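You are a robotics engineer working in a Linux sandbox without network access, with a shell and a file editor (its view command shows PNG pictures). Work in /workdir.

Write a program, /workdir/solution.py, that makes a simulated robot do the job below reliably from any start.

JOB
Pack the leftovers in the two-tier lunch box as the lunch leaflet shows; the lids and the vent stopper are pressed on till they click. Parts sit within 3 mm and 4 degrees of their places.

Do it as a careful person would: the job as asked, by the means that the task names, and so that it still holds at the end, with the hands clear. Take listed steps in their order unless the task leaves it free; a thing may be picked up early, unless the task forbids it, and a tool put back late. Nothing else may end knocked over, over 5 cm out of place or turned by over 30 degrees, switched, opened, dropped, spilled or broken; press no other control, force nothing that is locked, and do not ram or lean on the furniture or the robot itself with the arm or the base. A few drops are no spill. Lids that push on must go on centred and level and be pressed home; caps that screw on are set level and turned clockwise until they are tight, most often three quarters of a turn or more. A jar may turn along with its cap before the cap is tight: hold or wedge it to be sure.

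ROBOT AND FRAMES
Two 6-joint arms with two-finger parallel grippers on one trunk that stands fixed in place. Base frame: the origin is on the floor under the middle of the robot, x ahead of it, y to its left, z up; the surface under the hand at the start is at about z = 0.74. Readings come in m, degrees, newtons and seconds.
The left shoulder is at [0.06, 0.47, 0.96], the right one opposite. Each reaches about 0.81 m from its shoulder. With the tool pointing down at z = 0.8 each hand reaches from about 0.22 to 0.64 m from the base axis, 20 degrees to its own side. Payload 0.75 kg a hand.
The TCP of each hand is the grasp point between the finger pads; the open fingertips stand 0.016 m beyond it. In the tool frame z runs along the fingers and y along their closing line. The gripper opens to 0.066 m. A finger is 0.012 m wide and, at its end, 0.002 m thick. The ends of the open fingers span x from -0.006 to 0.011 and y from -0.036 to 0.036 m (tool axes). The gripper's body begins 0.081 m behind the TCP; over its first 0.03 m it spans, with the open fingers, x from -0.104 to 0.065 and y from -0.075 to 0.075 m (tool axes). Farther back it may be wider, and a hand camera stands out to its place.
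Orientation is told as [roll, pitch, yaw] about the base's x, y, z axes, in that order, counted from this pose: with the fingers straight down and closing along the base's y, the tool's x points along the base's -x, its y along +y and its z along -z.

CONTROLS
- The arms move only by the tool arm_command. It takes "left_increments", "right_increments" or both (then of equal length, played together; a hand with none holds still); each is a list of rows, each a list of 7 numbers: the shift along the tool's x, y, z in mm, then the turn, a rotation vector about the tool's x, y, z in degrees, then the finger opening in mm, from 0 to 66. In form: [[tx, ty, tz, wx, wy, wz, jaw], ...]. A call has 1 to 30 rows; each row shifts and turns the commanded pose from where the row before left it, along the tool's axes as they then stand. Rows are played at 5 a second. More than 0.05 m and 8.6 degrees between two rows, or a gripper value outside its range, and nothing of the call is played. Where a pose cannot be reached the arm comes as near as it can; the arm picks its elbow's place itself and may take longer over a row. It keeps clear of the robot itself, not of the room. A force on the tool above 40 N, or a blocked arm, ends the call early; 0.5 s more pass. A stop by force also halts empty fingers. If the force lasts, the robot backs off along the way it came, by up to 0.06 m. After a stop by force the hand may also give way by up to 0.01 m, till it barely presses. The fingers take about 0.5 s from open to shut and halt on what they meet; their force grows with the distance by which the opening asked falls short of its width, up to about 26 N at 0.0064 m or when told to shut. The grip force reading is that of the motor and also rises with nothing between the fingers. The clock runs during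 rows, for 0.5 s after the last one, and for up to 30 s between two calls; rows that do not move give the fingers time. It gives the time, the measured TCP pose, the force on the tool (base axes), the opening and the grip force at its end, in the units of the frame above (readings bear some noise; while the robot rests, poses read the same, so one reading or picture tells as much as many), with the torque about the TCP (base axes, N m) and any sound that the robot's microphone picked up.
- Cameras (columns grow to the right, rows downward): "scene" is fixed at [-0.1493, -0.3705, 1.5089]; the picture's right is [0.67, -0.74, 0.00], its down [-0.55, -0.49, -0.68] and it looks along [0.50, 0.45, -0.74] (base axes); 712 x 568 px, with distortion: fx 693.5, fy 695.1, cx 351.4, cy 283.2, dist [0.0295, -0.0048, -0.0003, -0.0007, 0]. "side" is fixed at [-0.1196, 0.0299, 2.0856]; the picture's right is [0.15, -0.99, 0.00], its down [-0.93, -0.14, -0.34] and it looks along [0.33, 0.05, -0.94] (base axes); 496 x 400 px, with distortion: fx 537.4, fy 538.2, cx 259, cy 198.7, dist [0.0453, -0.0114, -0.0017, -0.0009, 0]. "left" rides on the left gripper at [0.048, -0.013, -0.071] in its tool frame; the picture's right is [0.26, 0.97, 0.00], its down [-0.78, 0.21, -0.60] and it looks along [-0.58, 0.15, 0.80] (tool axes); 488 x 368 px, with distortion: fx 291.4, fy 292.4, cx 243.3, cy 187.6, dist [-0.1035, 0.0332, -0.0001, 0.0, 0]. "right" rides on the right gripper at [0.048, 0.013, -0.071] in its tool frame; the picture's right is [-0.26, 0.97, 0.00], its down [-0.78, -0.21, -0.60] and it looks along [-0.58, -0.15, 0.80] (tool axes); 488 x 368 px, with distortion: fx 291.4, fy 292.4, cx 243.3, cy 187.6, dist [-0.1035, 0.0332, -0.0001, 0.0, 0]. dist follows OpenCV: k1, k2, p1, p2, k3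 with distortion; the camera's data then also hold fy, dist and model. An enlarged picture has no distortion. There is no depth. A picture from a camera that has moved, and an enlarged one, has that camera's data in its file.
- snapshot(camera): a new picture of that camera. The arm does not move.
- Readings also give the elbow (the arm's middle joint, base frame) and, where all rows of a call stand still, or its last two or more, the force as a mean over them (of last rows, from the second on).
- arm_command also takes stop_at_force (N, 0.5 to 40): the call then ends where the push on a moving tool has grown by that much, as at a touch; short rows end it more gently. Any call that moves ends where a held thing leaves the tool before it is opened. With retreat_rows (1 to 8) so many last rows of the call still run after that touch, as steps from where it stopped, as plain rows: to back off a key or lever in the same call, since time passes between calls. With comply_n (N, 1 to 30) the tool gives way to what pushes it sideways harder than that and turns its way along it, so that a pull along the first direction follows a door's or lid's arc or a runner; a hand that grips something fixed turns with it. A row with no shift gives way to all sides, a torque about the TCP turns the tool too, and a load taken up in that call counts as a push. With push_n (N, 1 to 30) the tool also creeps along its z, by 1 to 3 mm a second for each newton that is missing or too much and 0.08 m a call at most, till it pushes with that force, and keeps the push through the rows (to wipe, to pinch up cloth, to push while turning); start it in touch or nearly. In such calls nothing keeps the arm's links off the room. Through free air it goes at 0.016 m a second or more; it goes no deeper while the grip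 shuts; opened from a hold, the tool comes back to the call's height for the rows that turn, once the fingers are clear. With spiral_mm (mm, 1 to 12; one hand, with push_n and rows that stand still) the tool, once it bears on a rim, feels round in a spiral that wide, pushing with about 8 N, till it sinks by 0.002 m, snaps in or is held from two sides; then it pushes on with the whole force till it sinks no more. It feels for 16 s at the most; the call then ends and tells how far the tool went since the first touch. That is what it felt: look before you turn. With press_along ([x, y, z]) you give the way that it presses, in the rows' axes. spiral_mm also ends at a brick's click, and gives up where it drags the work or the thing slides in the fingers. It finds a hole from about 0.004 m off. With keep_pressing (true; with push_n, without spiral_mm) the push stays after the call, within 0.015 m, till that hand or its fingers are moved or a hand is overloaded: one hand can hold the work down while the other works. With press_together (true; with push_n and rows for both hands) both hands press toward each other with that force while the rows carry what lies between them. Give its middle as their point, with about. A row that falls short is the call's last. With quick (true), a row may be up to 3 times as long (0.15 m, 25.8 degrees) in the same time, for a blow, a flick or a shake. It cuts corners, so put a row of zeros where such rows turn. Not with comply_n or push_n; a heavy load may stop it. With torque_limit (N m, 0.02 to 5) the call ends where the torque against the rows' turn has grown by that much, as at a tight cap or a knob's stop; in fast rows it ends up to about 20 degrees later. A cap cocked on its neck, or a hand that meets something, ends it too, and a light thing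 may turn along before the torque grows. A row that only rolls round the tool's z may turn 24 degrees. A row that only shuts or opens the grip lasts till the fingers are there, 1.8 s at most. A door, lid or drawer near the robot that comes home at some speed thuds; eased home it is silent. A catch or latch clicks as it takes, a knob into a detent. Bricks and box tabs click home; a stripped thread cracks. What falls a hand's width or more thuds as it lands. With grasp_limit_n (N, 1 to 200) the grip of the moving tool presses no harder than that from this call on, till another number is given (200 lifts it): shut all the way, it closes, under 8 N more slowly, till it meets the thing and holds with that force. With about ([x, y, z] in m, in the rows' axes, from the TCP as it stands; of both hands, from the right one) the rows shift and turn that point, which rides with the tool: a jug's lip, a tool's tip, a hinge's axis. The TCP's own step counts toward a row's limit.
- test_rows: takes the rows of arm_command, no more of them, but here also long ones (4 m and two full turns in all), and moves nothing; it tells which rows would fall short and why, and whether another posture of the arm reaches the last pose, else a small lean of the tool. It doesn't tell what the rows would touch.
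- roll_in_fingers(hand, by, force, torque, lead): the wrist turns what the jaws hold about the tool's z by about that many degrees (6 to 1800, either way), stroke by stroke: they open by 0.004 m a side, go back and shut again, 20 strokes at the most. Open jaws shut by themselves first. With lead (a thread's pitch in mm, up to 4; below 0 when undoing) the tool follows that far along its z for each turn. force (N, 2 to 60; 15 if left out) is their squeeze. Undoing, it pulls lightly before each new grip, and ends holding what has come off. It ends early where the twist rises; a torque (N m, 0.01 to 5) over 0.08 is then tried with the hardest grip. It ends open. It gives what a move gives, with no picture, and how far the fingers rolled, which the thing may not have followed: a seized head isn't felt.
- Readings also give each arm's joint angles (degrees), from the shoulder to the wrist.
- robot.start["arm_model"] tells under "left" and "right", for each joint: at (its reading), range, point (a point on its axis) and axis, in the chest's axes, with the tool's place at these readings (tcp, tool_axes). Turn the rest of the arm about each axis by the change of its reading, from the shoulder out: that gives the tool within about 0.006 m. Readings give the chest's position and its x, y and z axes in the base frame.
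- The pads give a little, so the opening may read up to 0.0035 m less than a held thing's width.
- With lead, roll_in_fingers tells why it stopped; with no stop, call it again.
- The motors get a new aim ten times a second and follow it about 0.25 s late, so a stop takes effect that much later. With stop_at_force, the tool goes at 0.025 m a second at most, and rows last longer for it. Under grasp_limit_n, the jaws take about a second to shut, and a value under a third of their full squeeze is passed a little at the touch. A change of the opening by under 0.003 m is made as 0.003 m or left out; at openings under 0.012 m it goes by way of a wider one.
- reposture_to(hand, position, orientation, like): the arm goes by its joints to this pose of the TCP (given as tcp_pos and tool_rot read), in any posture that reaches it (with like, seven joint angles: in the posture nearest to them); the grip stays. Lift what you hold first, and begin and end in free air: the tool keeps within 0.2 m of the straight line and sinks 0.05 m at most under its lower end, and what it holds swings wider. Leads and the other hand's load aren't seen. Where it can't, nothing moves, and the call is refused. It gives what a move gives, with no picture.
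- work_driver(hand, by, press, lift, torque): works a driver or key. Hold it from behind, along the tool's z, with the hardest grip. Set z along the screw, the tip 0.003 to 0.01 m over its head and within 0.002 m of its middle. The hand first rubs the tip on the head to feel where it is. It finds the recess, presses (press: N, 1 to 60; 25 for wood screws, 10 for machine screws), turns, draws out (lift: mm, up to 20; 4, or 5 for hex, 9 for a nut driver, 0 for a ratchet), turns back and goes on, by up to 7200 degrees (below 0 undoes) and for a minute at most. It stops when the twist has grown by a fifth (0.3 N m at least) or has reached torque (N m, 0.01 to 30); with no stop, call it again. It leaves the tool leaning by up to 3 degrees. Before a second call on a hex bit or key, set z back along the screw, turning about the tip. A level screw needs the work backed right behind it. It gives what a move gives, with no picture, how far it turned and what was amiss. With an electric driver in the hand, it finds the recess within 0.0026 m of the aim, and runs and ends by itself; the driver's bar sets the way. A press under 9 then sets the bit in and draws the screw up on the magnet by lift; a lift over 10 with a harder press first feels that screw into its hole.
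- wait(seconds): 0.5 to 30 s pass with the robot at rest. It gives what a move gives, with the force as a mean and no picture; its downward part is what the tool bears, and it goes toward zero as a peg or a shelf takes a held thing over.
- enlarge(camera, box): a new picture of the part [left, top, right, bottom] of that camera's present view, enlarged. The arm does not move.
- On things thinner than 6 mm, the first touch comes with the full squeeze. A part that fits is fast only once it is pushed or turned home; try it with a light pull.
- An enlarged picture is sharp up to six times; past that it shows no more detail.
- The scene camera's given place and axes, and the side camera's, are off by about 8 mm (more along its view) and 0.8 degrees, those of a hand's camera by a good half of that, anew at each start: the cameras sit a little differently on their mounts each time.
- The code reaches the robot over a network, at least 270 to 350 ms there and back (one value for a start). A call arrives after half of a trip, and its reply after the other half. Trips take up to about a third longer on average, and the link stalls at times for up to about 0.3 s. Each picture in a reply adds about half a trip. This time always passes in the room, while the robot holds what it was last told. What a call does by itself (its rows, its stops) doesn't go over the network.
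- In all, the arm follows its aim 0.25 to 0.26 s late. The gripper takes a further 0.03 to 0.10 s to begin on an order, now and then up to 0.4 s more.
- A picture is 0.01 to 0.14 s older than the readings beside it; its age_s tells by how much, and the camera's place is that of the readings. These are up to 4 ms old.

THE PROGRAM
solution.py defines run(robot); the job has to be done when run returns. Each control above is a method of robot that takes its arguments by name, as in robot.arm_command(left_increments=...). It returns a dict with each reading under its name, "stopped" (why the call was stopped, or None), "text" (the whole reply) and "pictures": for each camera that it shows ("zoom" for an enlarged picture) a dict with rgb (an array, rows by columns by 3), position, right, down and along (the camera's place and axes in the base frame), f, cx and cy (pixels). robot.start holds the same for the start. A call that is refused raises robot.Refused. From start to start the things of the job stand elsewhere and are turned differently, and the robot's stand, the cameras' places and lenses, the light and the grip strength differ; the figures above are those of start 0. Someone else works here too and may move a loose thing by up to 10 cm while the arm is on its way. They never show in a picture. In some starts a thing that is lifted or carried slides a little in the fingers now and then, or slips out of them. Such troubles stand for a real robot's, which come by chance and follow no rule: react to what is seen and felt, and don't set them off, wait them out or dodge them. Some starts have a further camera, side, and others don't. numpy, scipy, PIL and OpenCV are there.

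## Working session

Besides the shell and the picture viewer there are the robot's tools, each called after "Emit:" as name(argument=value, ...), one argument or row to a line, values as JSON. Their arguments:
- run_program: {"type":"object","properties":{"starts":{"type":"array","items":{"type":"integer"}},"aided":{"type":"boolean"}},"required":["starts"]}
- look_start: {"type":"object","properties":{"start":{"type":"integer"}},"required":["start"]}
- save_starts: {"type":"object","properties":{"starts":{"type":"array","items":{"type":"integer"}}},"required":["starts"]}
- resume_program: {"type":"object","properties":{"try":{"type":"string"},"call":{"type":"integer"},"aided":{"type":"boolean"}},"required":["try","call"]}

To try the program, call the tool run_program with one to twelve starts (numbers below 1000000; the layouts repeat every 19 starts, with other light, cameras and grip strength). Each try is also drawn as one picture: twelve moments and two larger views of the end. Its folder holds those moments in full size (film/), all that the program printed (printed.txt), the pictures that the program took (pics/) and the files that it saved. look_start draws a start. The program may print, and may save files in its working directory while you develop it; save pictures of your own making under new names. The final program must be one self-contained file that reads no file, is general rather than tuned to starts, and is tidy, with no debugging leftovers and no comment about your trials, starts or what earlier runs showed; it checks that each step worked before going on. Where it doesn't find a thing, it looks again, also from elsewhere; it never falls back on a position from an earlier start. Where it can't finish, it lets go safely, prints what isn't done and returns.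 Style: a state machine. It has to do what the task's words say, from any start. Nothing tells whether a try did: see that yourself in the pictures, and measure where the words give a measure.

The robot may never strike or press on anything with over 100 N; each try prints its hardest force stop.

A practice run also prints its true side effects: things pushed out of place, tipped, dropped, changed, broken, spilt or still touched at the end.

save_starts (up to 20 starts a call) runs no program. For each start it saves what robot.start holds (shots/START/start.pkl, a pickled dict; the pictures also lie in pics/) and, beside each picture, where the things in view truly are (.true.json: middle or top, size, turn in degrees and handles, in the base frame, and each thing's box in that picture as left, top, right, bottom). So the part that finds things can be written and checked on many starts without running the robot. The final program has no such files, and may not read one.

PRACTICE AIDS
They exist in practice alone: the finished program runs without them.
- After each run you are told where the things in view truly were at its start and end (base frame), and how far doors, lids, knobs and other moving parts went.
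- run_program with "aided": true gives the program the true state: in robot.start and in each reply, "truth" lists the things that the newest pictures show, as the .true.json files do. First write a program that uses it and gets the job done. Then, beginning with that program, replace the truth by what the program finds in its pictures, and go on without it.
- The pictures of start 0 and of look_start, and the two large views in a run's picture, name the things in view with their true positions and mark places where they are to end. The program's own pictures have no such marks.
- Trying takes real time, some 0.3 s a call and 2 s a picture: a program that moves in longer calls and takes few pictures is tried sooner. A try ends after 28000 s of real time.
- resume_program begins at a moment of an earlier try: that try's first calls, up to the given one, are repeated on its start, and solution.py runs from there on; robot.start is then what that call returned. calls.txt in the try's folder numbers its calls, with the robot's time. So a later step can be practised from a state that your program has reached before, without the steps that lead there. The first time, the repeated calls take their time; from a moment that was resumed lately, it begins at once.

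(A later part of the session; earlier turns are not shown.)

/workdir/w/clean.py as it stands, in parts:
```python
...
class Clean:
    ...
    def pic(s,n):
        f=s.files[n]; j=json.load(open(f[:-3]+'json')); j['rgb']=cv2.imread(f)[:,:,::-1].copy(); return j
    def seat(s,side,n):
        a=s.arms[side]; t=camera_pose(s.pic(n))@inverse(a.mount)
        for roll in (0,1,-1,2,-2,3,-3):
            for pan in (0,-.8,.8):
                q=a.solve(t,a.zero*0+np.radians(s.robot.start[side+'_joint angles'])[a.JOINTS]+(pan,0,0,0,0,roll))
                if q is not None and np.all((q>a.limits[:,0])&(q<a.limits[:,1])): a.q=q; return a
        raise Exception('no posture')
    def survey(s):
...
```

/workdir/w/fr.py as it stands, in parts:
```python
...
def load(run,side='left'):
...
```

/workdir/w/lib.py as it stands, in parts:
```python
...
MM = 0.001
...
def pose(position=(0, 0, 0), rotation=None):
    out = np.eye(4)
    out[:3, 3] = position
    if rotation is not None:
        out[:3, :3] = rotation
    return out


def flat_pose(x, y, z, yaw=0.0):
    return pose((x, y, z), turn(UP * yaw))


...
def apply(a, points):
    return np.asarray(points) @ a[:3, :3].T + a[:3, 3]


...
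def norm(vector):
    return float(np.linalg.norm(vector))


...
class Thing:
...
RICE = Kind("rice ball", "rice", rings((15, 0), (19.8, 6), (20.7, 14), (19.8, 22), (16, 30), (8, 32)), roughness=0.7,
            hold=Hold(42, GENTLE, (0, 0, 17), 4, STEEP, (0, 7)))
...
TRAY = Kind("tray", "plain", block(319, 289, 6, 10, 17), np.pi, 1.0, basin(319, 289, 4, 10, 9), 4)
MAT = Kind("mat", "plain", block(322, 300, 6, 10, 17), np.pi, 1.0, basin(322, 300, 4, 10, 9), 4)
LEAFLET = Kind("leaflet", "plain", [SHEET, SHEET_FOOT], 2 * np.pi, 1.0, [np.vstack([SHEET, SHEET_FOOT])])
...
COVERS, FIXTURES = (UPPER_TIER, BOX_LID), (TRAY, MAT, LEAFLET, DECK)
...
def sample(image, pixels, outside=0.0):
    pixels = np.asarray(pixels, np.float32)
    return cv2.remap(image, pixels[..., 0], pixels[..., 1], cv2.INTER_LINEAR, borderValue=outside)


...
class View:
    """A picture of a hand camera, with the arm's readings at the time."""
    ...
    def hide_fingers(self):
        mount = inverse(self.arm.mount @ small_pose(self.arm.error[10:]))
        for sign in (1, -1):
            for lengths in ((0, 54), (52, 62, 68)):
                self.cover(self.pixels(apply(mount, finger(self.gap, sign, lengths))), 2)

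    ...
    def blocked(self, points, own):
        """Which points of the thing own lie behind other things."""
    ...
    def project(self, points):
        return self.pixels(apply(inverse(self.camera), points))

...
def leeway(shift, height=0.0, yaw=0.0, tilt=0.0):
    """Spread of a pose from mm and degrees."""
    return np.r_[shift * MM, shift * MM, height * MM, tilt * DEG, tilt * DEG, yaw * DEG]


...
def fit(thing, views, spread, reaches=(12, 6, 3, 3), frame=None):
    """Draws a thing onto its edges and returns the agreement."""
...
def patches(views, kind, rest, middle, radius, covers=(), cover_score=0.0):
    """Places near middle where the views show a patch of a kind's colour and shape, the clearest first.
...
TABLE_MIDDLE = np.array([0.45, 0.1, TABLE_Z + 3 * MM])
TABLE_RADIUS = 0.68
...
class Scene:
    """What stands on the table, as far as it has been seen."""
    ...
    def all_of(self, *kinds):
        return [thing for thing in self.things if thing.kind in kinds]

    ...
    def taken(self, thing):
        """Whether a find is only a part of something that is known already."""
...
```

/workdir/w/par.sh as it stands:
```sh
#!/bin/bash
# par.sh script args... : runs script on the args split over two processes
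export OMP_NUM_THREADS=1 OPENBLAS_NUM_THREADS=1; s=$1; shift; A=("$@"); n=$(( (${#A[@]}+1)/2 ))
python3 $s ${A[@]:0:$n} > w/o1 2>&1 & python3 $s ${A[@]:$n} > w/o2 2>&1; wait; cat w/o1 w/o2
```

View /workdir/w/m1.png

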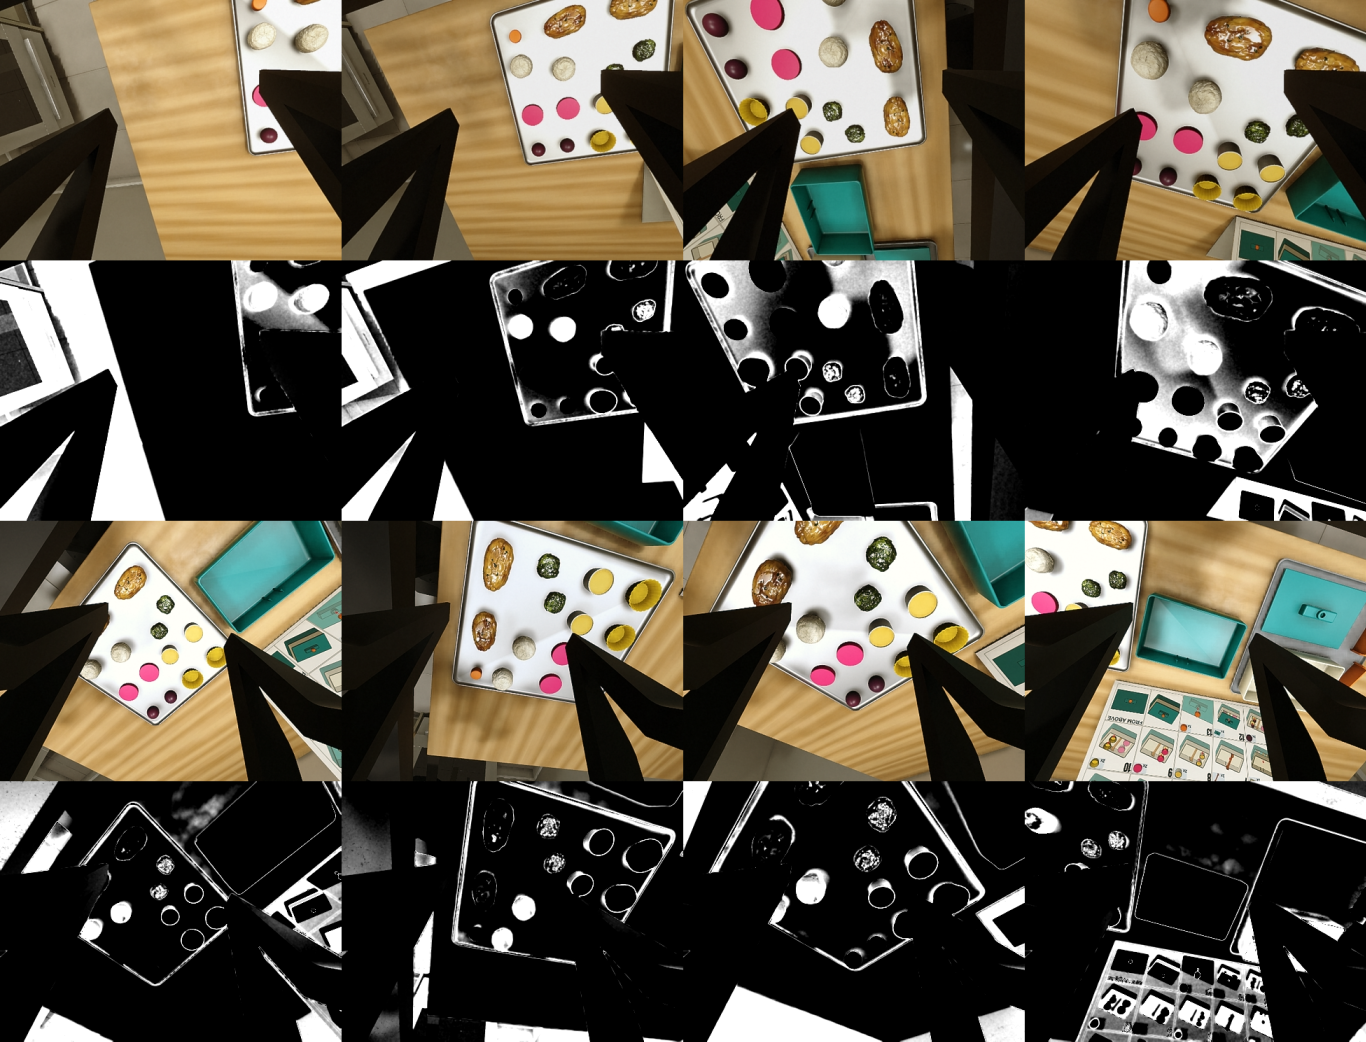

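```bash
cd /workdir && cat > w/t104.py <<'E'
from clean import *
import json,time
old=Scene.locate
def loc(s,kind,views,*a,**k):
    t0=time.process_time(); r=old(s,kind,views,*a,**k); dt=time.process_time()-t0
    if kind not in FIXTURES:
      for rest in kind.rests[:1]:
        P=patches(views,kind,rest,TABLE_MIDDLE,TABLE_RADIUS)
        good=[(q,t) for q,t in r if q>.5]
        ranks=[int(np.argmin([norm((w-t.pose)[:2,3]) for w in P])) for q,t in good]
        line='%s n%d ranks%s q%s %.1fs'%(kind.name,len(P),ranks,[round(float(q),2) for q,t in r[:4]],dt)
        print('  ',line)
        if kind is RICE:
            out=[]
            for i,w in enumerate(P[:40]):
                t=Thing(kind,w); tk=s.taken(t); f=fit(t,views,leeway(8,2,15),(8,4,4,3)); q=f[0]*min(1,.5+f[1])
                if q>.45 and not tk: out.append((i,np.round(t.pose[:2,3]*1e3).tolist(),round(float(q),2)))
            print('      ',out)
    return r
Scene.locate=loc
for run in sys.argv[1:]:
    print(run); c=Clean(run); sc=c.survey(); print('   missing',[k.name for k in sc.missing],[(t.kind.name,np.round(t.pose[:2,3]*1e3).tolist()) for t in sc.all_of(TRAY,MAT,LEAFLET)])
E
time w/par.sh w/t104.py runs/039_start10{52,46,47,48,49,50,51,53,54,55}
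```

```text
runs/039_start1052
   pot lid n8 ranks[0, 1] q[1.0, 0.99] 0.4s
   plum n11 ranks[1, 0] q[0.98, 0.96, 0.2] 0.8s
   spinach clump n2 ranks[0, 1] q[1.0, 0.99] 0.6s
   fluted cup n18 ranks[1, 0] q[0.91, 0.89, 0.26, 0.24] 0.5s
   chicken piece n55 ranks[0, 1, 2] q[0.98, 0.97, 0.51, 0.42] 2.3s
   lower tier n4 ranks[0] q[0.98, 0.24, 0.13, 0.13] 0.4s
   lid n4 ranks[0] q[1.0, 0.25, 0.12] 0.3s
   upper tier n13 ranks[0] q[0.96, 0.3, 0.12, 0.0] 0.4s
   sauce pot n46 ranks[0, 1] q[0.98, 0.98, 0.42, 0.17] 0.8s
   rice ball n100 ranks[0] q[0.77, 0.39, 0.34, 0.32] 0.8s
       [(0, [358.0, -75.0], 0.77), (13, [335.0, -148.0], 0.47), (28, [944.0, 9.0], 0.62), (29, [631.0, 427.0], 0.51)]
   divider n7 ranks[1, 0, 1, 0] q[0.93, 0.9, 0.54, 0.52] 3.6s
   vent stopper n19 ranks[0, 0] q[0.99, 0.7, 0.46] 1.6s
   missing ['rice ball'] [('tray', [400.0, -43.0]), ('mat', [405.0, 502.0]), ('leaflet', [595.0, 279.0])]
runs/039_start1046
   pot lid n10 ranks[0, 1] q[0.99, 0.99, 0.18] 0.4s
   plum n15 ranks[0, 1] q[1.0, 0.97, 0.23] 0.7s
   spinach clump n8 ranks[0, 1] q[1.0, 0.98, 0.38] 0.6s
   fluted cup n44 ranks[0, 1] q[1.0, 0.91, 0.21, 0.2] 0.5s
   chicken piece n59 ranks[1, 0] q[0.96, 0.93, 0.4, 0.34] 2.2s
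   lower tier n7 ranks[0] q[0.96, 0.18, 0.14, 0.1] 0.4s
   lid n7 ranks[0] q[0.84, 0.12, 0.06] 0.3s
   upper tier n11 ranks[0] q[0.91, 0.25, 0.18, 0.12] 0.5s
   sauce pot n88 ranks[0, 1] q[0.97, 0.85, 0.43, 0.38] 0.7s
   rice ball n76 ranks[1, 0] q[0.88, 0.88, 0.36, 0.24] 0.6s
       [(0, [297.0, -218.0], 0.88), (1, [296.0, -288.0], 0.88), (36, [73.0, 84.0], 0.46)]
   divider n47 ranks[0, 1] q[0.92, 0.88, 0.48, 0.36] 3.4s
   vent stopper n79 ranks[0, 0] q[1.0, 0.9, 0.45, 0.43] 1.8s
   missing [] [('tray', [339.0, -185.0]), ('mat', [351.0, 356.0]), ('leaflet', [560.0, 109.0])]
runs/039_start1047
   pot lid n16 ranks[1, 0] q[0.99, 0.99, 0.15] 0.4s
   plum n20 ranks[1, 0] q[1.0, 0.99, 0.13] 0.7s
   spinach clump n8 ranks[0, 1] q[0.99, 0.98] 0.5s
   fluted cup n43 ranks[0, 1] q[0.99, 0.93, 0.24, 0.24] 0.5s
   chicken piece n54 ranks[1, 0, 4] q[0.96, 0.95, 0.55, 0.28] 2.2s
   lower tier n4 ranks[0] q[0.96, 0.39, 0.19, 0.11] 0.4s
   lid n3 ranks[0] q[1.0, 0.09] 0.3s
   upper tier n7 ranks[0] q[0.97, 0.21, 0.15, 0.08] 0.5s
   sauce pot n28 ranks[0, 1] q[0.99, 0.9, 0.18, 0.17] 0.7s
   rice ball n66 ranks[1, 0] q[0.91, 0.86, 0.38, 0.36] 0.7s
       [(0, [301.0, -222.0], 0.86), (1, [301.0, -293.0], 0.91), (2, [139.0, 699.0], 0.48), (21, [546.0, 194.0], 0.47)]
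   divider n5 ranks[0, 1] q[0.94, 0.75, 0.47, 0.3] 3.3s
   vent stopper n20 ranks[0, 0] q[1.0, 0.88] 1.5s
   missing [] [('tray', [342.0, -189.0]), ('mat', [343.0, 355.0]), ('leaflet', [560.0, 81.0])]
runs/039_start1048
   pot lid n7 ranks[1, 0] q[1.0, 0.92] 0.4s
   plum n24 ranks[1, 0] q[1.0, 0.97, 0.42] 0.7s
   spinach clump n4 ranks[1, 0] q[0.99, 0.99, 0.35, 0.23] 0.7s
   fluted cup n20 ranks[0, 1] q[1.0, 0.99, 0.26, 0.25] 0.5s
   chicken piece n58 ranks[0, 1] q[0.99, 0.98, 0.35, 0.33] 2.4s
   lower tier n4 ranks[0] q[0.98, 0.19, 0.16, 0.12] 0.4s
   lid n4 ranks[0] q[0.99, 0.11, 0.1] 0.3s
   upper tier n8 ranks[0] q[0.95, 0.29, 0.2, 0.18] 0.5s
   sauce pot n50 ranks[1, 0] q[0.95, 0.93, 0.39, 0.23] 0.7s
   rice ball n78 ranks[1, 0] q[0.89, 0.8, 0.44, 0.37] 0.8s
       [(0, [359.0, -171.0], 0.8), (1, [359.0, -242.0], 0.89), (22, [786.0, 189.0], 0.54)]
   divider n3 ranks[0, 1] q[0.94, 0.91, 0.48, 0.37] 3.4s
   vent stopper n15 ranks[0, 0] q[0.93, 0.83, 0.36, 0.36] 1.8s
   missing [] [('tray', [400.0, -138.0]), ('mat', [400.0, 407.0]), ('leaflet', [592.0, 203.0])]
runs/039_start1049
   pot lid n13 ranks[0, 1] q[1.0, 0.98] 0.4s
   plum n25 ranks[1, 0] q[0.99, 0.97, 0.12] 0.7s
   spinach clump n7 ranks[0, 1] q[0.99, 0.98, 0.44, 0.33] 0.6s
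   fluted cup n21 ranks[0, 1] q[1.0, 0.95, 0.24, 0.23] 0.5s
   chicken piece n44 ranks[0, 1] q[0.97, 0.93, 0.25, 0.25] 2.3s
   lower tier n6 ranks[0] q[0.84, 0.23, 0.13, 0.11] 0.4s
   lid n6 ranks[0] q[0.72, 0.07, 0.06] 0.3s
   upper tier n8 ranks[0] q[0.79, 0.32, 0.31, 0.23] 0.5s
   sauce pot n35 ranks[1, 0] q[0.96, 0.96, 0.3, 0.22] 0.7s
   rice ball n81 ranks[1, 0] q[0.92, 0.88, 0.43, 0.43] 0.7s
       [(0, [304.0, -222.0], 0.88), (1, [304.0, -293.0], 0.92), (6, [946.0, 380.0], 0.49), (14, [945.0, 458.0], 0.52), (17, [944.0, 485.0], 0.57)]
   divider n4 ranks[1, 0, 2] q[0.87, 0.87, 0.54, 0.37] 3.4s
   vent stopper n17 ranks[0, 0, 5, 5] q[0.99, 0.89, 0.54, 0.51] 2.0s
   missing [] [('tray', [345.0, -188.0]), ('mat', [346.0, 358.0]), ('leaflet', [560.0, 67.0])]
runs/039_start1050
   pot lid n8 ranks[0, 1] q[1.0, 0.98, 0.17, 0.11] 0.4s
   plum n27 ranks[1, 0] q[0.99, 0.99, 0.18] 0.8s
   spinach clump n8 ranks[0, 1] q[0.98, 0.92, 0.45, 0.36] 0.6s
   fluted cup n30 ranks[0, 1] q[0.97, 0.92, 0.22, 0.22] 0.5s
   chicken piece n48 ranks[1, 0] q[0.97, 0.96, 0.38, 0.32] 2.4s
   lower tier n4 ranks[0] q[0.95, 0.26, 0.04] 0.4s
   lid n4 ranks[0] q[0.93, 0.08] 0.3s
   upper tier n7 ranks[0] q[0.96, 0.41, 0.21, 0.18] 0.6s
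   sauce pot n44 ranks[1, 0] q[1.0, 0.97, 0.27, 0.26] 0.8s
   rice ball n74 ranks[1, 0] q[0.94, 0.89, 0.24, 0.22] 0.7s
       [(0, [315.0, -172.0], 0.89), (1, [299.0, -249.0], 0.94), (2, [969.0, 74.0], 0.46), (16, [956.0, -39.0], 0.62), (25, [961.0, 19.0], 0.67), (27, [419.0, -547.0], 0.5), (36, [54.0, 617.0], 0.58)]
   divider n4 ranks[0, 1] q[0.86, 0.84, 0.45, 0.42] 3.3s
   vent stopper n17 ranks[0, 0, 4] q[0.99, 0.88, 0.5, 0.5] 1.9s
   missing [] [('tray', [355.0, -140.0]), ('mat', [353.0, 404.0]), ('leaflet', [537.0, 110.0])]
runs/039_start1051
   pot lid n22 ranks[0, 1] q[1.0, 0.99, 0.12, 0.11] 0.4s
   plum n27 ranks[1, 0] q[1.0, 0.99, 0.38, 0.29] 0.7s
   spinach clump n8 ranks[0, 1] q[0.98, 0.97] 0.5s
   fluted cup n25 ranks[0, 1] q[1.0, 0.94, 0.2, 0.19] 0.5s
   chicken piece n63 ranks[0, 1] q[0.96, 0.95, 0.42, 0.41] 2.1s
   lower tier n4 ranks[0] q[0.95, 0.18, 0.09, 0.06] 0.4s
   lid n3 ranks[0] q[0.97, 0.11] 0.2s
   upper tier n4 ranks[0] q[0.97, 0.37, 0.29, 0.12] 0.4s
   sauce pot n54 ranks[1, 0, 7] q[0.92, 0.91, 0.71, 0.31] 0.7s
   rice ball n84 ranks[0, 1] q[0.94, 0.94, 0.42, 0.39] 0.6s
       [(0, [322.0, -181.0], 0.94), (1, [302.0, -244.0], 0.94), (2, [134.0, 698.0], 0.74), (11, [569.0, -547.0], 0.5), (30, [885.0, 487.0], 0.46), (33, [587.0, 372.0], 0.48)]
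   divider n3 ranks[0, 1, 0] q[0.95, 0.89, 0.51, 0.38] 3.1s
   vent stopper n18 ranks[0, 0] q[0.97, 0.84, 0.44, 0.43] 1.8s
   missing [] [('tray', [343.0, -140.0]), ('mat', [343.0, 405.0]), ('leaflet', [555.0, 181.0])]
runs/039_start1053
   pot lid n5 ranks[0, 1] q[1.0, 1.0, 0.1, 0.09] 0.4s
   plum n24 ranks[0, 1] q[0.99, 0.98, 0.42, 0.41] 0.7s
   spinach clump n2 ranks[1, 0] q[1.0, 0.98] 0.6s
   fluted cup n30 ranks[0, 1] q[1.0, 0.94, 0.29, 0.29] 0.5s
   chicken piece n41 ranks[0, 1] q[0.96, 0.93, 0.33, 0.32] 2.3s
   lower tier n4 ranks[0] q[0.98, 0.14, 0.12, 0.08] 0.4s
   lid n4 ranks[0] q[0.94, 0.15] 0.3s
   upper tier n6 ranks[0] q[1.0, 0.41, 0.33, 0.26] 0.5s
   sauce pot n15 ranks[1, 0] q[0.98, 0.97, 0.23, 0.1] 0.7s
   rice ball n66 ranks[0, 1] q[0.93, 0.86, 0.37, 0.33] 0.8s
       [(0, [349.0, -249.0], 0.93), (1, [348.0, -178.0], 0.86), (8, [784.0, -1.0], 0.45), (11, [616.0, 213.0], 0.51)]
   divider n9 ranks[1, 0, 0] q[0.97, 0.92, 0.54, 0.46] 3.7s
   vent stopper n15 ranks[0, 0] q[1.0, 0.83, 0.26, 0.24] 2.1s
   missing [] [('tray', [389.0, -145.0]), ('mat', [403.0, 408.0]), ('leaflet', [601.0, 67.0])]
runs/039_start1054
   pot lid n10 ranks[0, 1] q[1.0, 0.99] 0.4s
   plum n26 ranks[1, 0] q[1.0, 0.98] 0.7s
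   spinach clump n8 ranks[0, 1] q[0.99, 0.98, 0.48, 0.39] 0.6s
   fluted cup n23 ranks[0, 1] q[1.0, 0.96, 0.22, 0.22] 0.5s
   chicken piece n32 ranks[0, 1] q[0.98, 0.96, 0.41, 0.24] 2.3s
   lower tier n4 ranks[0] q[0.99, 0.28, 0.16, 0.12] 0.5s
   lid n3 ranks[0] q[1.0, 0.08] 0.3s
   upper tier n10 ranks[0, 1] q[0.95, 0.67, 0.32, 0.23] 0.6s
   sauce pot n9 ranks[0, 1] q[0.94, 0.81, 0.21, 0.15] 0.8s
   rice ball n74 ranks[1, 0, 2] q[0.89, 0.88, 0.67, 0.34] 0.8s
       [(0, [296.0, -218.0], 0.88), (1, [292.0, -289.0], 0.89), (2, [624.0, 768.0], 0.67), (37, [73.0, -309.0], 0.48)]
   divider n4 ranks[0, 1, 2] q[0.92, 0.79, 0.53, 0.37] 3.6s
   vent stopper n11 ranks[0, 0] q[1.0, 0.9] 1.6s
   missing [] [('tray', [340.0, -189.0]), ('mat', [344.0, 357.0]), ('leaflet', [565.0, 98.0])]
runs/039_start1055
   pot lid n5 ranks[0, 1] q[1.0, 1.0, 0.23, 0.14] 0.4s
   plum n33 ranks[1, 0] q[1.0, 0.96, 0.42] 0.7s
   spinach clump n2 ranks[0, 1] q[0.99, 0.98] 0.6s
   fluted cup n31 ranks[0, 1] q[1.0, 0.93, 0.22, 0.22] 0.5s
   chicken piece n41 ranks[0, 1] q[0.98, 0.97, 0.44, 0.44] 2.3s
   lower tier n4 ranks[0] q[0.95, 0.19, 0.15, 0.11] 0.4s
   lid n3 ranks[0] q[1.0, 0.15] 0.3s
   upper tier n7 ranks[0] q[1.0, 0.31, 0.3, 0.15] 0.4s
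   sauce pot n35 ranks[1, 0] q[0.98, 0.97, 0.47, 0.36] 0.7s
   rice ball n70 ranks[0, 1] q[0.96, 0.94, 0.41, 0.35] 0.9s
       [(0, [339.0, -174.0], 0.96), (1, [339.0, -245.0], 0.94), (9, [623.0, 322.0], 0.48), (10, [777.0, 90.0], 0.5), (32, [614.0, 191.0], 0.45)]
   divider n4 ranks[1, 0] q[0.91, 0.88, 0.48, 0.39] 3.6s
   vent stopper n26 ranks[0, 1, 0, 1] q[0.98, 0.83, 0.8, 0.76] 1.9s
   missing [] [('tray', [380.0, -143.0]), ('mat', [402.0, 400.0]), ('leaflet', [601.0, 129.0])]
real	2m53.152s
user	5m33.884s
sys	0m3.357s
```

```bash
cd /workdir && cat > w/t105.py <<'E'
"""cache surveys"""
from clean import *
for run in sys.argv[1:]:
    c=Clean(run); N=list(c.files)[:15]
    old=Scene.register; keep={}
    def reg(s,views,r): old(s,views,r); keep['v']=views
    Scene.register=reg; sc=c.survey(); Scene.register=old
    pickle.dump(dict(arms={k:(a.error,a.balance,a.expected,a.spread) for k,a in c.arms.items()},jit=[v.jitter for v in keep['v']],things=[(t.kind.name,t.pose) for t in sc.things]),open(run+'/sv.pkl','wb'))
E
w/par.sh w/t105.py runs/039_start10{52,46,47,48,49,50,51,53,54,55} runs/038_start1010 runs/038_start1029
cat >> w/clean.py <<'E'
import lib as _lib
KINDS={k.name:k for k in vars(_lib).values() if isinstance(k,Kind)}
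def cached(run):
    c=Clean(run); d=pickle.load(open(run+'/sv.pkl','rb')); N=list(c.files)[:15]; sc=c.scene=Scene(); sc.things[:]=[Thing(KINDS[n],p) for n,p in d['things']]; sc.missing=[]
    for k,a in c.arms.items(): a.error,a.balance,a.expected,a.spread=d['arms'][k]; a.surveyed=a.error
    c.views=[View(c.seat('right' if i<7 else 'left',n),c.pic(n),sc.things) for i,n in enumerate(N)]
    for v,j in zip(c.views,d['jit']): v.jitter=j; v.hide_fingers()
    if run.endswith('1052'): sc.things.append(Thing(RICE,flat_pose(.335,-.147,.744)))
    return c
E
cat > w/t106.py <<'E'
from clean import *
for run in sys.argv[1:]:
    c=cached(run)
    for side in('right','left'):
        I=[];O=[]
        for v in c.views:
            if v.arm.side!=side: continue
            h,s,val=v.hsv
            g=np.log(v.rgb.mean(2)+.02); tex=np.sqrt(cv2.GaussianBlur((g-cv2.GaussianBlur(g,(0,0),2))**2,(0,0),2))
            for t in c.scene.all_of(RICE):
                px=v.project(t.points); m=np.zeros(s.shape,np.uint8); cv2.fillConvexPoly(m,cv2.convexHull(np.clip(px,-9000,9000).round().astype(np.int32)),1)
                k=lambda n:cv2.getStructuringElement(cv2.MORPH_ELLIPSE,(n,n))
                i=(cv2.erode(m,k(7))>0)&(v.hidden<.1); o=(cv2.dilate(m,k(17))>cv2.dilate(m,k(7)))&(v.hidden<.1)
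                I.append(np.c_[h[i],s[i],val[i],tex[i]]);O.append(np.c_[h[o],s[o],val[o],tex[o]])
        I=np.vstack(I);O=np.vstack(O)
        if len(I): print(run[-4:],side,np.round(np.log(c.arms[side].balance)[[0,2]],2),'in sat',np.percentile(I[:,1],[5,25,50,95]).round(3),'hue',np.percentile(I[:,0],[5,50,95]).round(),'out sat',np.percentile(O[:,1],[25,50,75,90]).round(3),'tex',np.median(I[:,3]).round(3),np.median(O[:,3]).round(3))
E
sed -i 's/^from clean import \*$/from clean import *\nnp.set_printoptions(precision=3)/' w/t106.py; w/par.sh w/t106.py runs/039_start10{52,46,47,48,49,50,51,53,54,55} runs/038_start1010 runs/038_start1029; cat src/70_eyes.py
```

```text
1052 right [-0.02  0.02] in sat [0.166 0.204 0.229 0.314] hue [40. 43. 46.] out sat [0.039 0.067 0.094 0.11 ] tex 0.039 0.02
1052 left [ 0.13 -0.02] in sat [0.065 0.136 0.178 0.303] hue [40. 44. 63.] out sat [0.023 0.034 0.065 0.102] tex 0.056 0.024
1046 right [0.03 0.01] in sat [0.118 0.144 0.163 0.294] hue [39. 44. 48.] out sat [0.009 0.016 0.031 0.075] tex 0.038 0.022
1046 left [0.02 0.03] in sat [0.002 0.025 0.102 0.216] hue [ 27.  48. 128.] out sat [0.016 0.048 0.099 0.388] tex 0.039 0.024
1047 right [0.02 0.  ] in sat [0.107 0.146 0.17  0.304] hue [37. 42. 51.] out sat [0.009 0.018 0.037 0.079] tex 0.037 0.021
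1047 left [-0.01  0.01] in sat [0.055 0.143 0.17  0.232] hue [39. 42. 60.] out sat [0.03  0.061 0.116 0.487] tex 0.039 0.028
1048 right [-0.05  0.1 ] in sat [0.133 0.164 0.189 0.32 ] hue [33. 44. 47.] out sat [0.012 0.023 0.041 0.063] tex 0.041 0.024
1048 left [-0.06  0.1 ] in sat [0.117 0.146 0.169 0.261] hue [31. 42. 46.] out sat [0.032 0.052 0.093 0.241] tex 0.052 0.023
1049 right [ 0.02 -0.  ] in sat [0.11  0.144 0.171 0.298] hue [38. 44. 49.] out sat [0.01  0.018 0.033 0.074] tex 0.051 0.027
1049 left [-0.02  0.07] in sat [0.009 0.03  0.056 0.163] hue [39. 48. 62.] out sat [0.028 0.055 0.087 0.428] tex 0.046 0.027
1050 right [-0.01  0.02] in sat [0.115 0.147 0.177 0.292] hue [38. 43. 48.] out sat [0.009 0.017 0.03  0.077] tex 0.037 0.021
1050 left [-0.03  0.02] in sat [0.127 0.149 0.173 0.274] hue [38. 42. 45.] out sat [0.023 0.032 0.085 0.429] tex 0.05 0.018
1051 right [ 0.04 -0.01] in sat [0.105 0.137 0.161 0.293] hue [39. 44. 50.] out sat [0.008 0.014 0.026 0.056] tex 0.038 0.024
1051 left [0.02 0.02] in sat [0.118 0.145 0.169 0.23 ] hue [40. 44. 50.] out sat [0.016 0.026 0.047 0.117] tex 0.052 0.023
1053 right [-0.02  0.01] in sat [0.135 0.161 0.181 0.311] hue [36. 41. 45.] out sat [0.007 0.02  0.034 0.052] tex 0.039 0.021
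1053 left [-0.05  0.08] in sat [0.052 0.073 0.094 0.213] hue [33. 46. 51.] out sat [0.01  0.028 0.066 0.163] tex 0.063 0.031
1054 right [ 0.06 -0.03] in sat [0.043 0.113 0.142 0.267] hue [39. 45. 98.] out sat [0.012 0.028 0.046 0.062] tex 0.033 0.018
1054 left [-0.01  0.05] in sat [0.027 0.045 0.078 0.173] hue [38. 45. 60.] out sat [0.022 0.051 0.08  0.348] tex 0.045 0.024
1055 right [-0.04 -0.  ] in sat [0.124 0.144 0.164 0.293] hue [35. 42. 45.] out sat [0.005 0.01  0.022 0.037] tex 0.046 0.024
1055 left [-0.02 -0.01] in sat [0.111 0.133 0.15  0.203] hue [38. 42. 45.] out sat [0.006 0.012 0.04  0.388] tex 0.041 0.023
1010 right [-0.01  0.03] in sat [0.124 0.15  0.176 0.314] hue [39. 43. 47.] out sat [0.015 0.025 0.037 0.057] tex 0.039 0.023
1010 left [-0.01  0.05] in sat [0.097 0.138 0.163 0.266] hue [40. 44. 47.] out sat [0.022 0.052 0.097 0.491] tex 0.049 0.029
1029 right [-0.01  0.02] in sat [0.124 0.148 0.169 0.29 ] hue [38. 43. 46.] out sat [0.005 0.01  0.018 0.035] tex 0.047 0.024
1029 left [ 0.03 -0.01] in sat [0.085 0.137 0.16  0.243] hue [41. 45. 65.] out sat [0.028 0.05  0.077 0.441] tex 0.062 0.031


# ---------------------------------------------------------------- looking from close by

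WHOLE, ROUND_SIGHT = (0.0, 0.0, 1.0, 1.0), (0.25, 0.03, 0.75, 0.53)  # parts of a hand camera's picture
SWINGS = np.radians([0, 6, -6, 12, -12, 18, -18, 24, -24, 30, -30])


class Eyes:
    """Takes series of pictures with a hand camera, and keeps the scene and the arm's calibration true to them."""

    def __init__(self, robot, scene):
        self.robot, self.scene = robot, scene
        self.arm, self.views, self.beliefs = None, [], []

    def picture(self, arm, part=WHOLE):
        height, width = self.robot.start["pictures"][arm.side]["rgb"].shape[:2]
        box = np.multiply(part, (width, height, width, height)).round().astype(int).tolist()
        return self.robot.enlarge(camera=arm.side, box=box)["pictures"]["zoom"]

    def begin(self, arm, doubts, error=None):
        """Starts a series in one posture of the arm, whose error may be known. Some things may be off by a doubt."""
        arm.error = arm.expected = arm.surveyed if error is None else error
        arm.spread = arm.LOCAL_SPREAD * (1.0 if error is None else 0.4)
        self.arm, self.views = arm, []
        packed = [thing for thing in self.scene.packed() if thing not in doubts]
        self.beliefs = [Belief([thing], doubts.get(thing, leeway(0.7, 0.3, 0.7)))
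                        for thing in self.scene.things if thing not in packed and thing.kind not in FIXTURES]
        if packed:
            self.beliefs.append(Belief(packed, leeway(1.5, 0.1, 0.7)))

    def look(self, part=WHOLE):
        view = View(self.arm, self.picture(self.arm, part), self.scene.things)
        view.hide_fingers()
        if self.arm.load:
            self.fit_load(view)
        self.views.append(view)
        things = [thing for thing in self.scene.in_the_open() if thing.kind not in FIXTURES]
        for reach in (14, 7, 4, 3):
            sightings = [Sighting(view, thing, reach) for view in self.views for thing in things]
            things = list(dict.fromkeys(s.thing for s in sightings if s.visible))
            clear = [s for s in sightings if s.visible > 8 and len(s.points) > 0.4 * s.visible]
            adjust(clear, self.beliefs, [self.arm], max(1.0, reach / 3), 2)

    def fit_load(self, view):
        """Finds how the thing in the fingers sits, and hides it in the view. A long thing may have swung round."""
        arm, thing = view.arm, view.arm.load
        tool, sway = arm.true_tool(view.q), thing.kind.hold.sway
        spread = np.r_[1.2 * MM, 0.4 * MM, 2.5 * MM, sway, sway, DEG if thing.kind.period else 0.0]
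        pads, trials = tool @ pose(TIP / 2), []
        view.things = ()
        for swing in SWINGS:
            thing.pose = pads @ small_pose(np.r_[0, 0, 0, 0, swing, 0]) @ inverse(pads) @ tool @ arm.held
            quality, _ = fit(thing, [view], spread, (20, 10, 5, 4), pads)
            trials.append((quality - 0.15 * bool(swing), thing.pose))
            if not swing and (quality > 0.7 or arm.overhang < 15 * MM):
                break
        held = inverse(tool) @ max(trials, key=lambda trial: trial[0])[1]
        slide = (held - arm.held)[0, 3]
        if thing.kind is BOX_LID and abs(slide) < 2.5 * MM:  # its ends are hardly in view
            held = shifted(held, (-0.8 * slide, 0, 0))
        arm.held, thing.pose, view.things = held, tool @ held, self.scene.things
        for body in thing.kind.bodies:
            local = apply(inverse(view.camera) @ thing.pose, body)
            view.cover(view.pixels(np.c_[local[:, :2], np.maximum(local[:, 2], 0.01)]), 3)

    def sees_stem(self, stopper):
        """Whether the newest view shows the stem on a standing stopper's upper face, where a shadow would be soft."""
        view, spots = self.views[-1], rings(*((radius, 0) for radius in range(1, 8)))
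        pixels = view.project(apply(stopper.pose, HEAD) + HEAD_HEIGHT / 2 * UP + spots)
        shades = np.log(sample(view.light, pixels[None])[0].sum(1) + 0.003)
        smooth = np.polynomial.polynomial.polyvander2d(*spots[:, :2].T / spots.max(), (5, 5))
        return np.std(shades - smooth @ np.linalg.lstsq(smooth, shades, rcond=None)[0]) > 0.06

    def misses(self, thing):
        """Whether the newest view shows that a thing is not where it should be, or that it fits better close by.

        The box is judged together with what is in it.
        """
        view, group = self.views[-1], [thing]
        if thing.packed and thing.kind in (LOWER_TIER, *COVERS):
            group = [member for member in self.scene.in_the_open() if member.packed]
        quality, seen = agreement([Sighting(view, member, 3) for member in group])
        if seen < 0.15 or quality < 0.45:
            return seen >= 0.15
        quality = max(quality, agreement([Sighting(view, thing, 3)])[0])
        if quality > 0.85:
            return False
        foot = np.r_[thing.middle[:2], thing.points[:, 2].min()]
        with self.scene.without(group):
            rivals = self.scene.locate(thing.kind, [view], foot, 60 * MM)
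        return any(other > quality + 0.15 and norm((rival.middle - thing.middle)[:2]) > 6 * MM
                   for other, rival in rivals)
```

```bash
cd /workdir && cat > w/t107.py <<'E'
from clean import *
np.set_printoptions(precision=3,linewidth=200)
for run in sys.argv[1:]:
    c=cached(run); tray=c.scene.all_of(TRAY)[0]
    g=np.array([(x,y,4) for x in range(-140,141,5) for y in range(-125,126,5)])*MM
    P=apply(tray.pose,g)
    for side in('right','left'):
        S=[]
        for v in c.views:
            if v.arm.side!=side: continue
            px=v.project(P)[None]; ok=(sample(v.hidden,px,1.0)[0]<.1)&~v.blocked(P,tray)
            S.append(sample(v.rgb,px)[0][ok])
        S=np.vstack(S); L=np.log(S+1e-3); rb=L[:,[0,2]]-L[:,1:2]; val=S.max(1); near=np.abs(rb).max(1)<.25
        b=-np.log(c.arms[side].balance)[[0,2]]
        out=[]
        for lo,hi in((.3,.55),(.55,.7),(.7,.8),(.8,.87),(.87,.92),(.92,.96),(.96,1.1)):
            m=near&(val>lo)&(val<=hi); out.append('%5d %4.0f %4.0f'%(m.sum(),*(np.median(rb[m],0)*1e3 if m.sum() else (0,0))))
        print(run[-4:],side[0],'%4.0f %4.0f'%tuple(b*1e3),'|',' |'.join(out))
E
w/par.sh w/t107.py runs/039_start10{52,46,47,48,49,50,51,53,54,55} runs/038_start1010 runs/038_start1029
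```

```text
1052 r   21  -21 |   271   85 -162 |  796   57 -102 | 1638   46  -83 | 1416   38  -73 | 1575   23  -42 | 2815   23  -19 |  428   23  -19
1052 l -129   21 |   340  -81  -96 |  417 -104  -23 |  490 -116    6 |  501 -121   15 |  602 -127   23 |  725 -131   28 | 4452 -131    1
1046 r  -27   -9 |   651   -0  -71 | 1504  -23  -22 | 1798  -26  -14 | 1901  -26  -10 | 1612  -25   -7 | 1415  -24   -1 | 1560  -10   -2
1046 l  -15  -33 |   384   35 -161 |  546    7  -83 |  535   -4  -55 |  318  -10  -38 |  293  -12  -35 |  250  -12  -30 | 2375   -0   -1
1047 r  -21   -3 |   631   18  -68 | 1229   -6  -12 | 2215  -15   -3 | 2107  -19    2 | 1395  -22    4 | 1072  -27    8 | 2088  -29    6
1047 l    9   -9 |   557   73 -111 | 1036   41  -48 |  531   28  -25 |  337   23  -19 |  250   18  -14 |  319   16  -12 | 1726    1   -1
1048 r   51  -99 |   312   75 -166 |  838   54 -120 | 1309   52 -104 | 1482   50  -99 | 1184   46  -91 | 1052   45  -85 | 5664    2  -36
1048 l   63 -105 |   382  104 -192 |  698   81 -140 | 1037   74 -118 | 1340   65 -103 |  934   63  -97 |  409   61  -94 | 1136   49  -82
1049 r  -15    3 |   736   10  -40 | 2053   -9   -8 | 2300  -14   -1 | 3312  -23   18 |  784  -22    6 |  442  -26   12 | 1617  -25   16
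1049 l   21  -69 |   518   49 -100 |  595   11  -34 |  848    3  -20 |  700   -3  -14 |  504   -3  -13 |  365   -6  -11 |  713   -8   -2
1050 r    9  -21 |   510   49 -109 | 1528   18  -36 | 1975   13  -27 | 1687   11  -24 | 1083    6  -20 | 2446    2  -11 | 1696    0   -6
1050 l   33  -21 |   646   76  -92 | 1127   44  -40 |  849   40  -28 | 1017   35  -22 |  995   31  -19 |  792   28  -17 |  817   25  -17
1051 r  -39    9 |   520  -13  -70 | 1239  -36   -5 | 1892  -40    3 | 1566  -41    9 | 1175  -41   12 | 1143  -39   17 | 3286  -23   17
1051 l  -21  -15 |   529   13  -87 |  934  -13  -29 |  678  -17  -17 |  443  -19  -12 |  479  -21   -9 |  498  -21   -7 | 1591  -11   -1
1053 r   21   -9 |   320   77 -124 |  503   44  -38 |  871   30  -19 | 1136   25  -14 | 1434   21  -10 | 1509   15   -3 | 5179    1   -0
1053 l   45  -81 |   562   86 -142 |  565   52  -67 |  378   41  -50 |  392   33  -41 |  496   30  -36 |  504   24  -32 | 2963    1   -5
1054 r  -63   27 |   458  -42  -67 |  571  -50   12 |  980  -63   25 | 1152  -66   28 | 1458  -68   30 | 1426  -65   27 | 4233  -45    1
1054 l   15  -51 |   983   31  -63 |  916    5  -14 |  477    1   -6 |  301   -4   -1 |  311   -7    2 |  807  -10   -0 |  911   -9    0
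1055 r   39    3 |   599   71  -59 | 1560   45   -2 | 1584   42    2 | 1286   39    2 | 1095   38    3 |  879   35    2 | 4636    1   -1
1055 l   21    9 |  1077   41  -13 | 1499   26   10 | 1771   22   11 | 1437   18   13 |  743   16   10 |  209   15   14 |    6   14   13
1010 r    9  -33 |   540   37 -103 | 1684   21  -53 | 2755   15  -41 | 2005    6  -30 | 2769    5   -4 | 1784    5    0 |  437    4   -0
1010 l   15  -51 |   535   50 -129 |  765   30  -83 |  766   24  -65 |  860   20  -55 | 1064   15  -50 | 1550    8  -42 |  781    4  -31
1029 r    9  -15 |   315   66 -134 |  713   20  -34 | 1178   15  -23 | 1626   10  -18 | 1295    8  -13 | 1078    5  -11 | 5746   -0   -0
1029 l  -27   15 |   671   15  -31 |  785   -8    9 |  751  -17   18 |  912  -21   21 | 1113  -26   23 | 1100  -31   26 | 1045  -36   27
```

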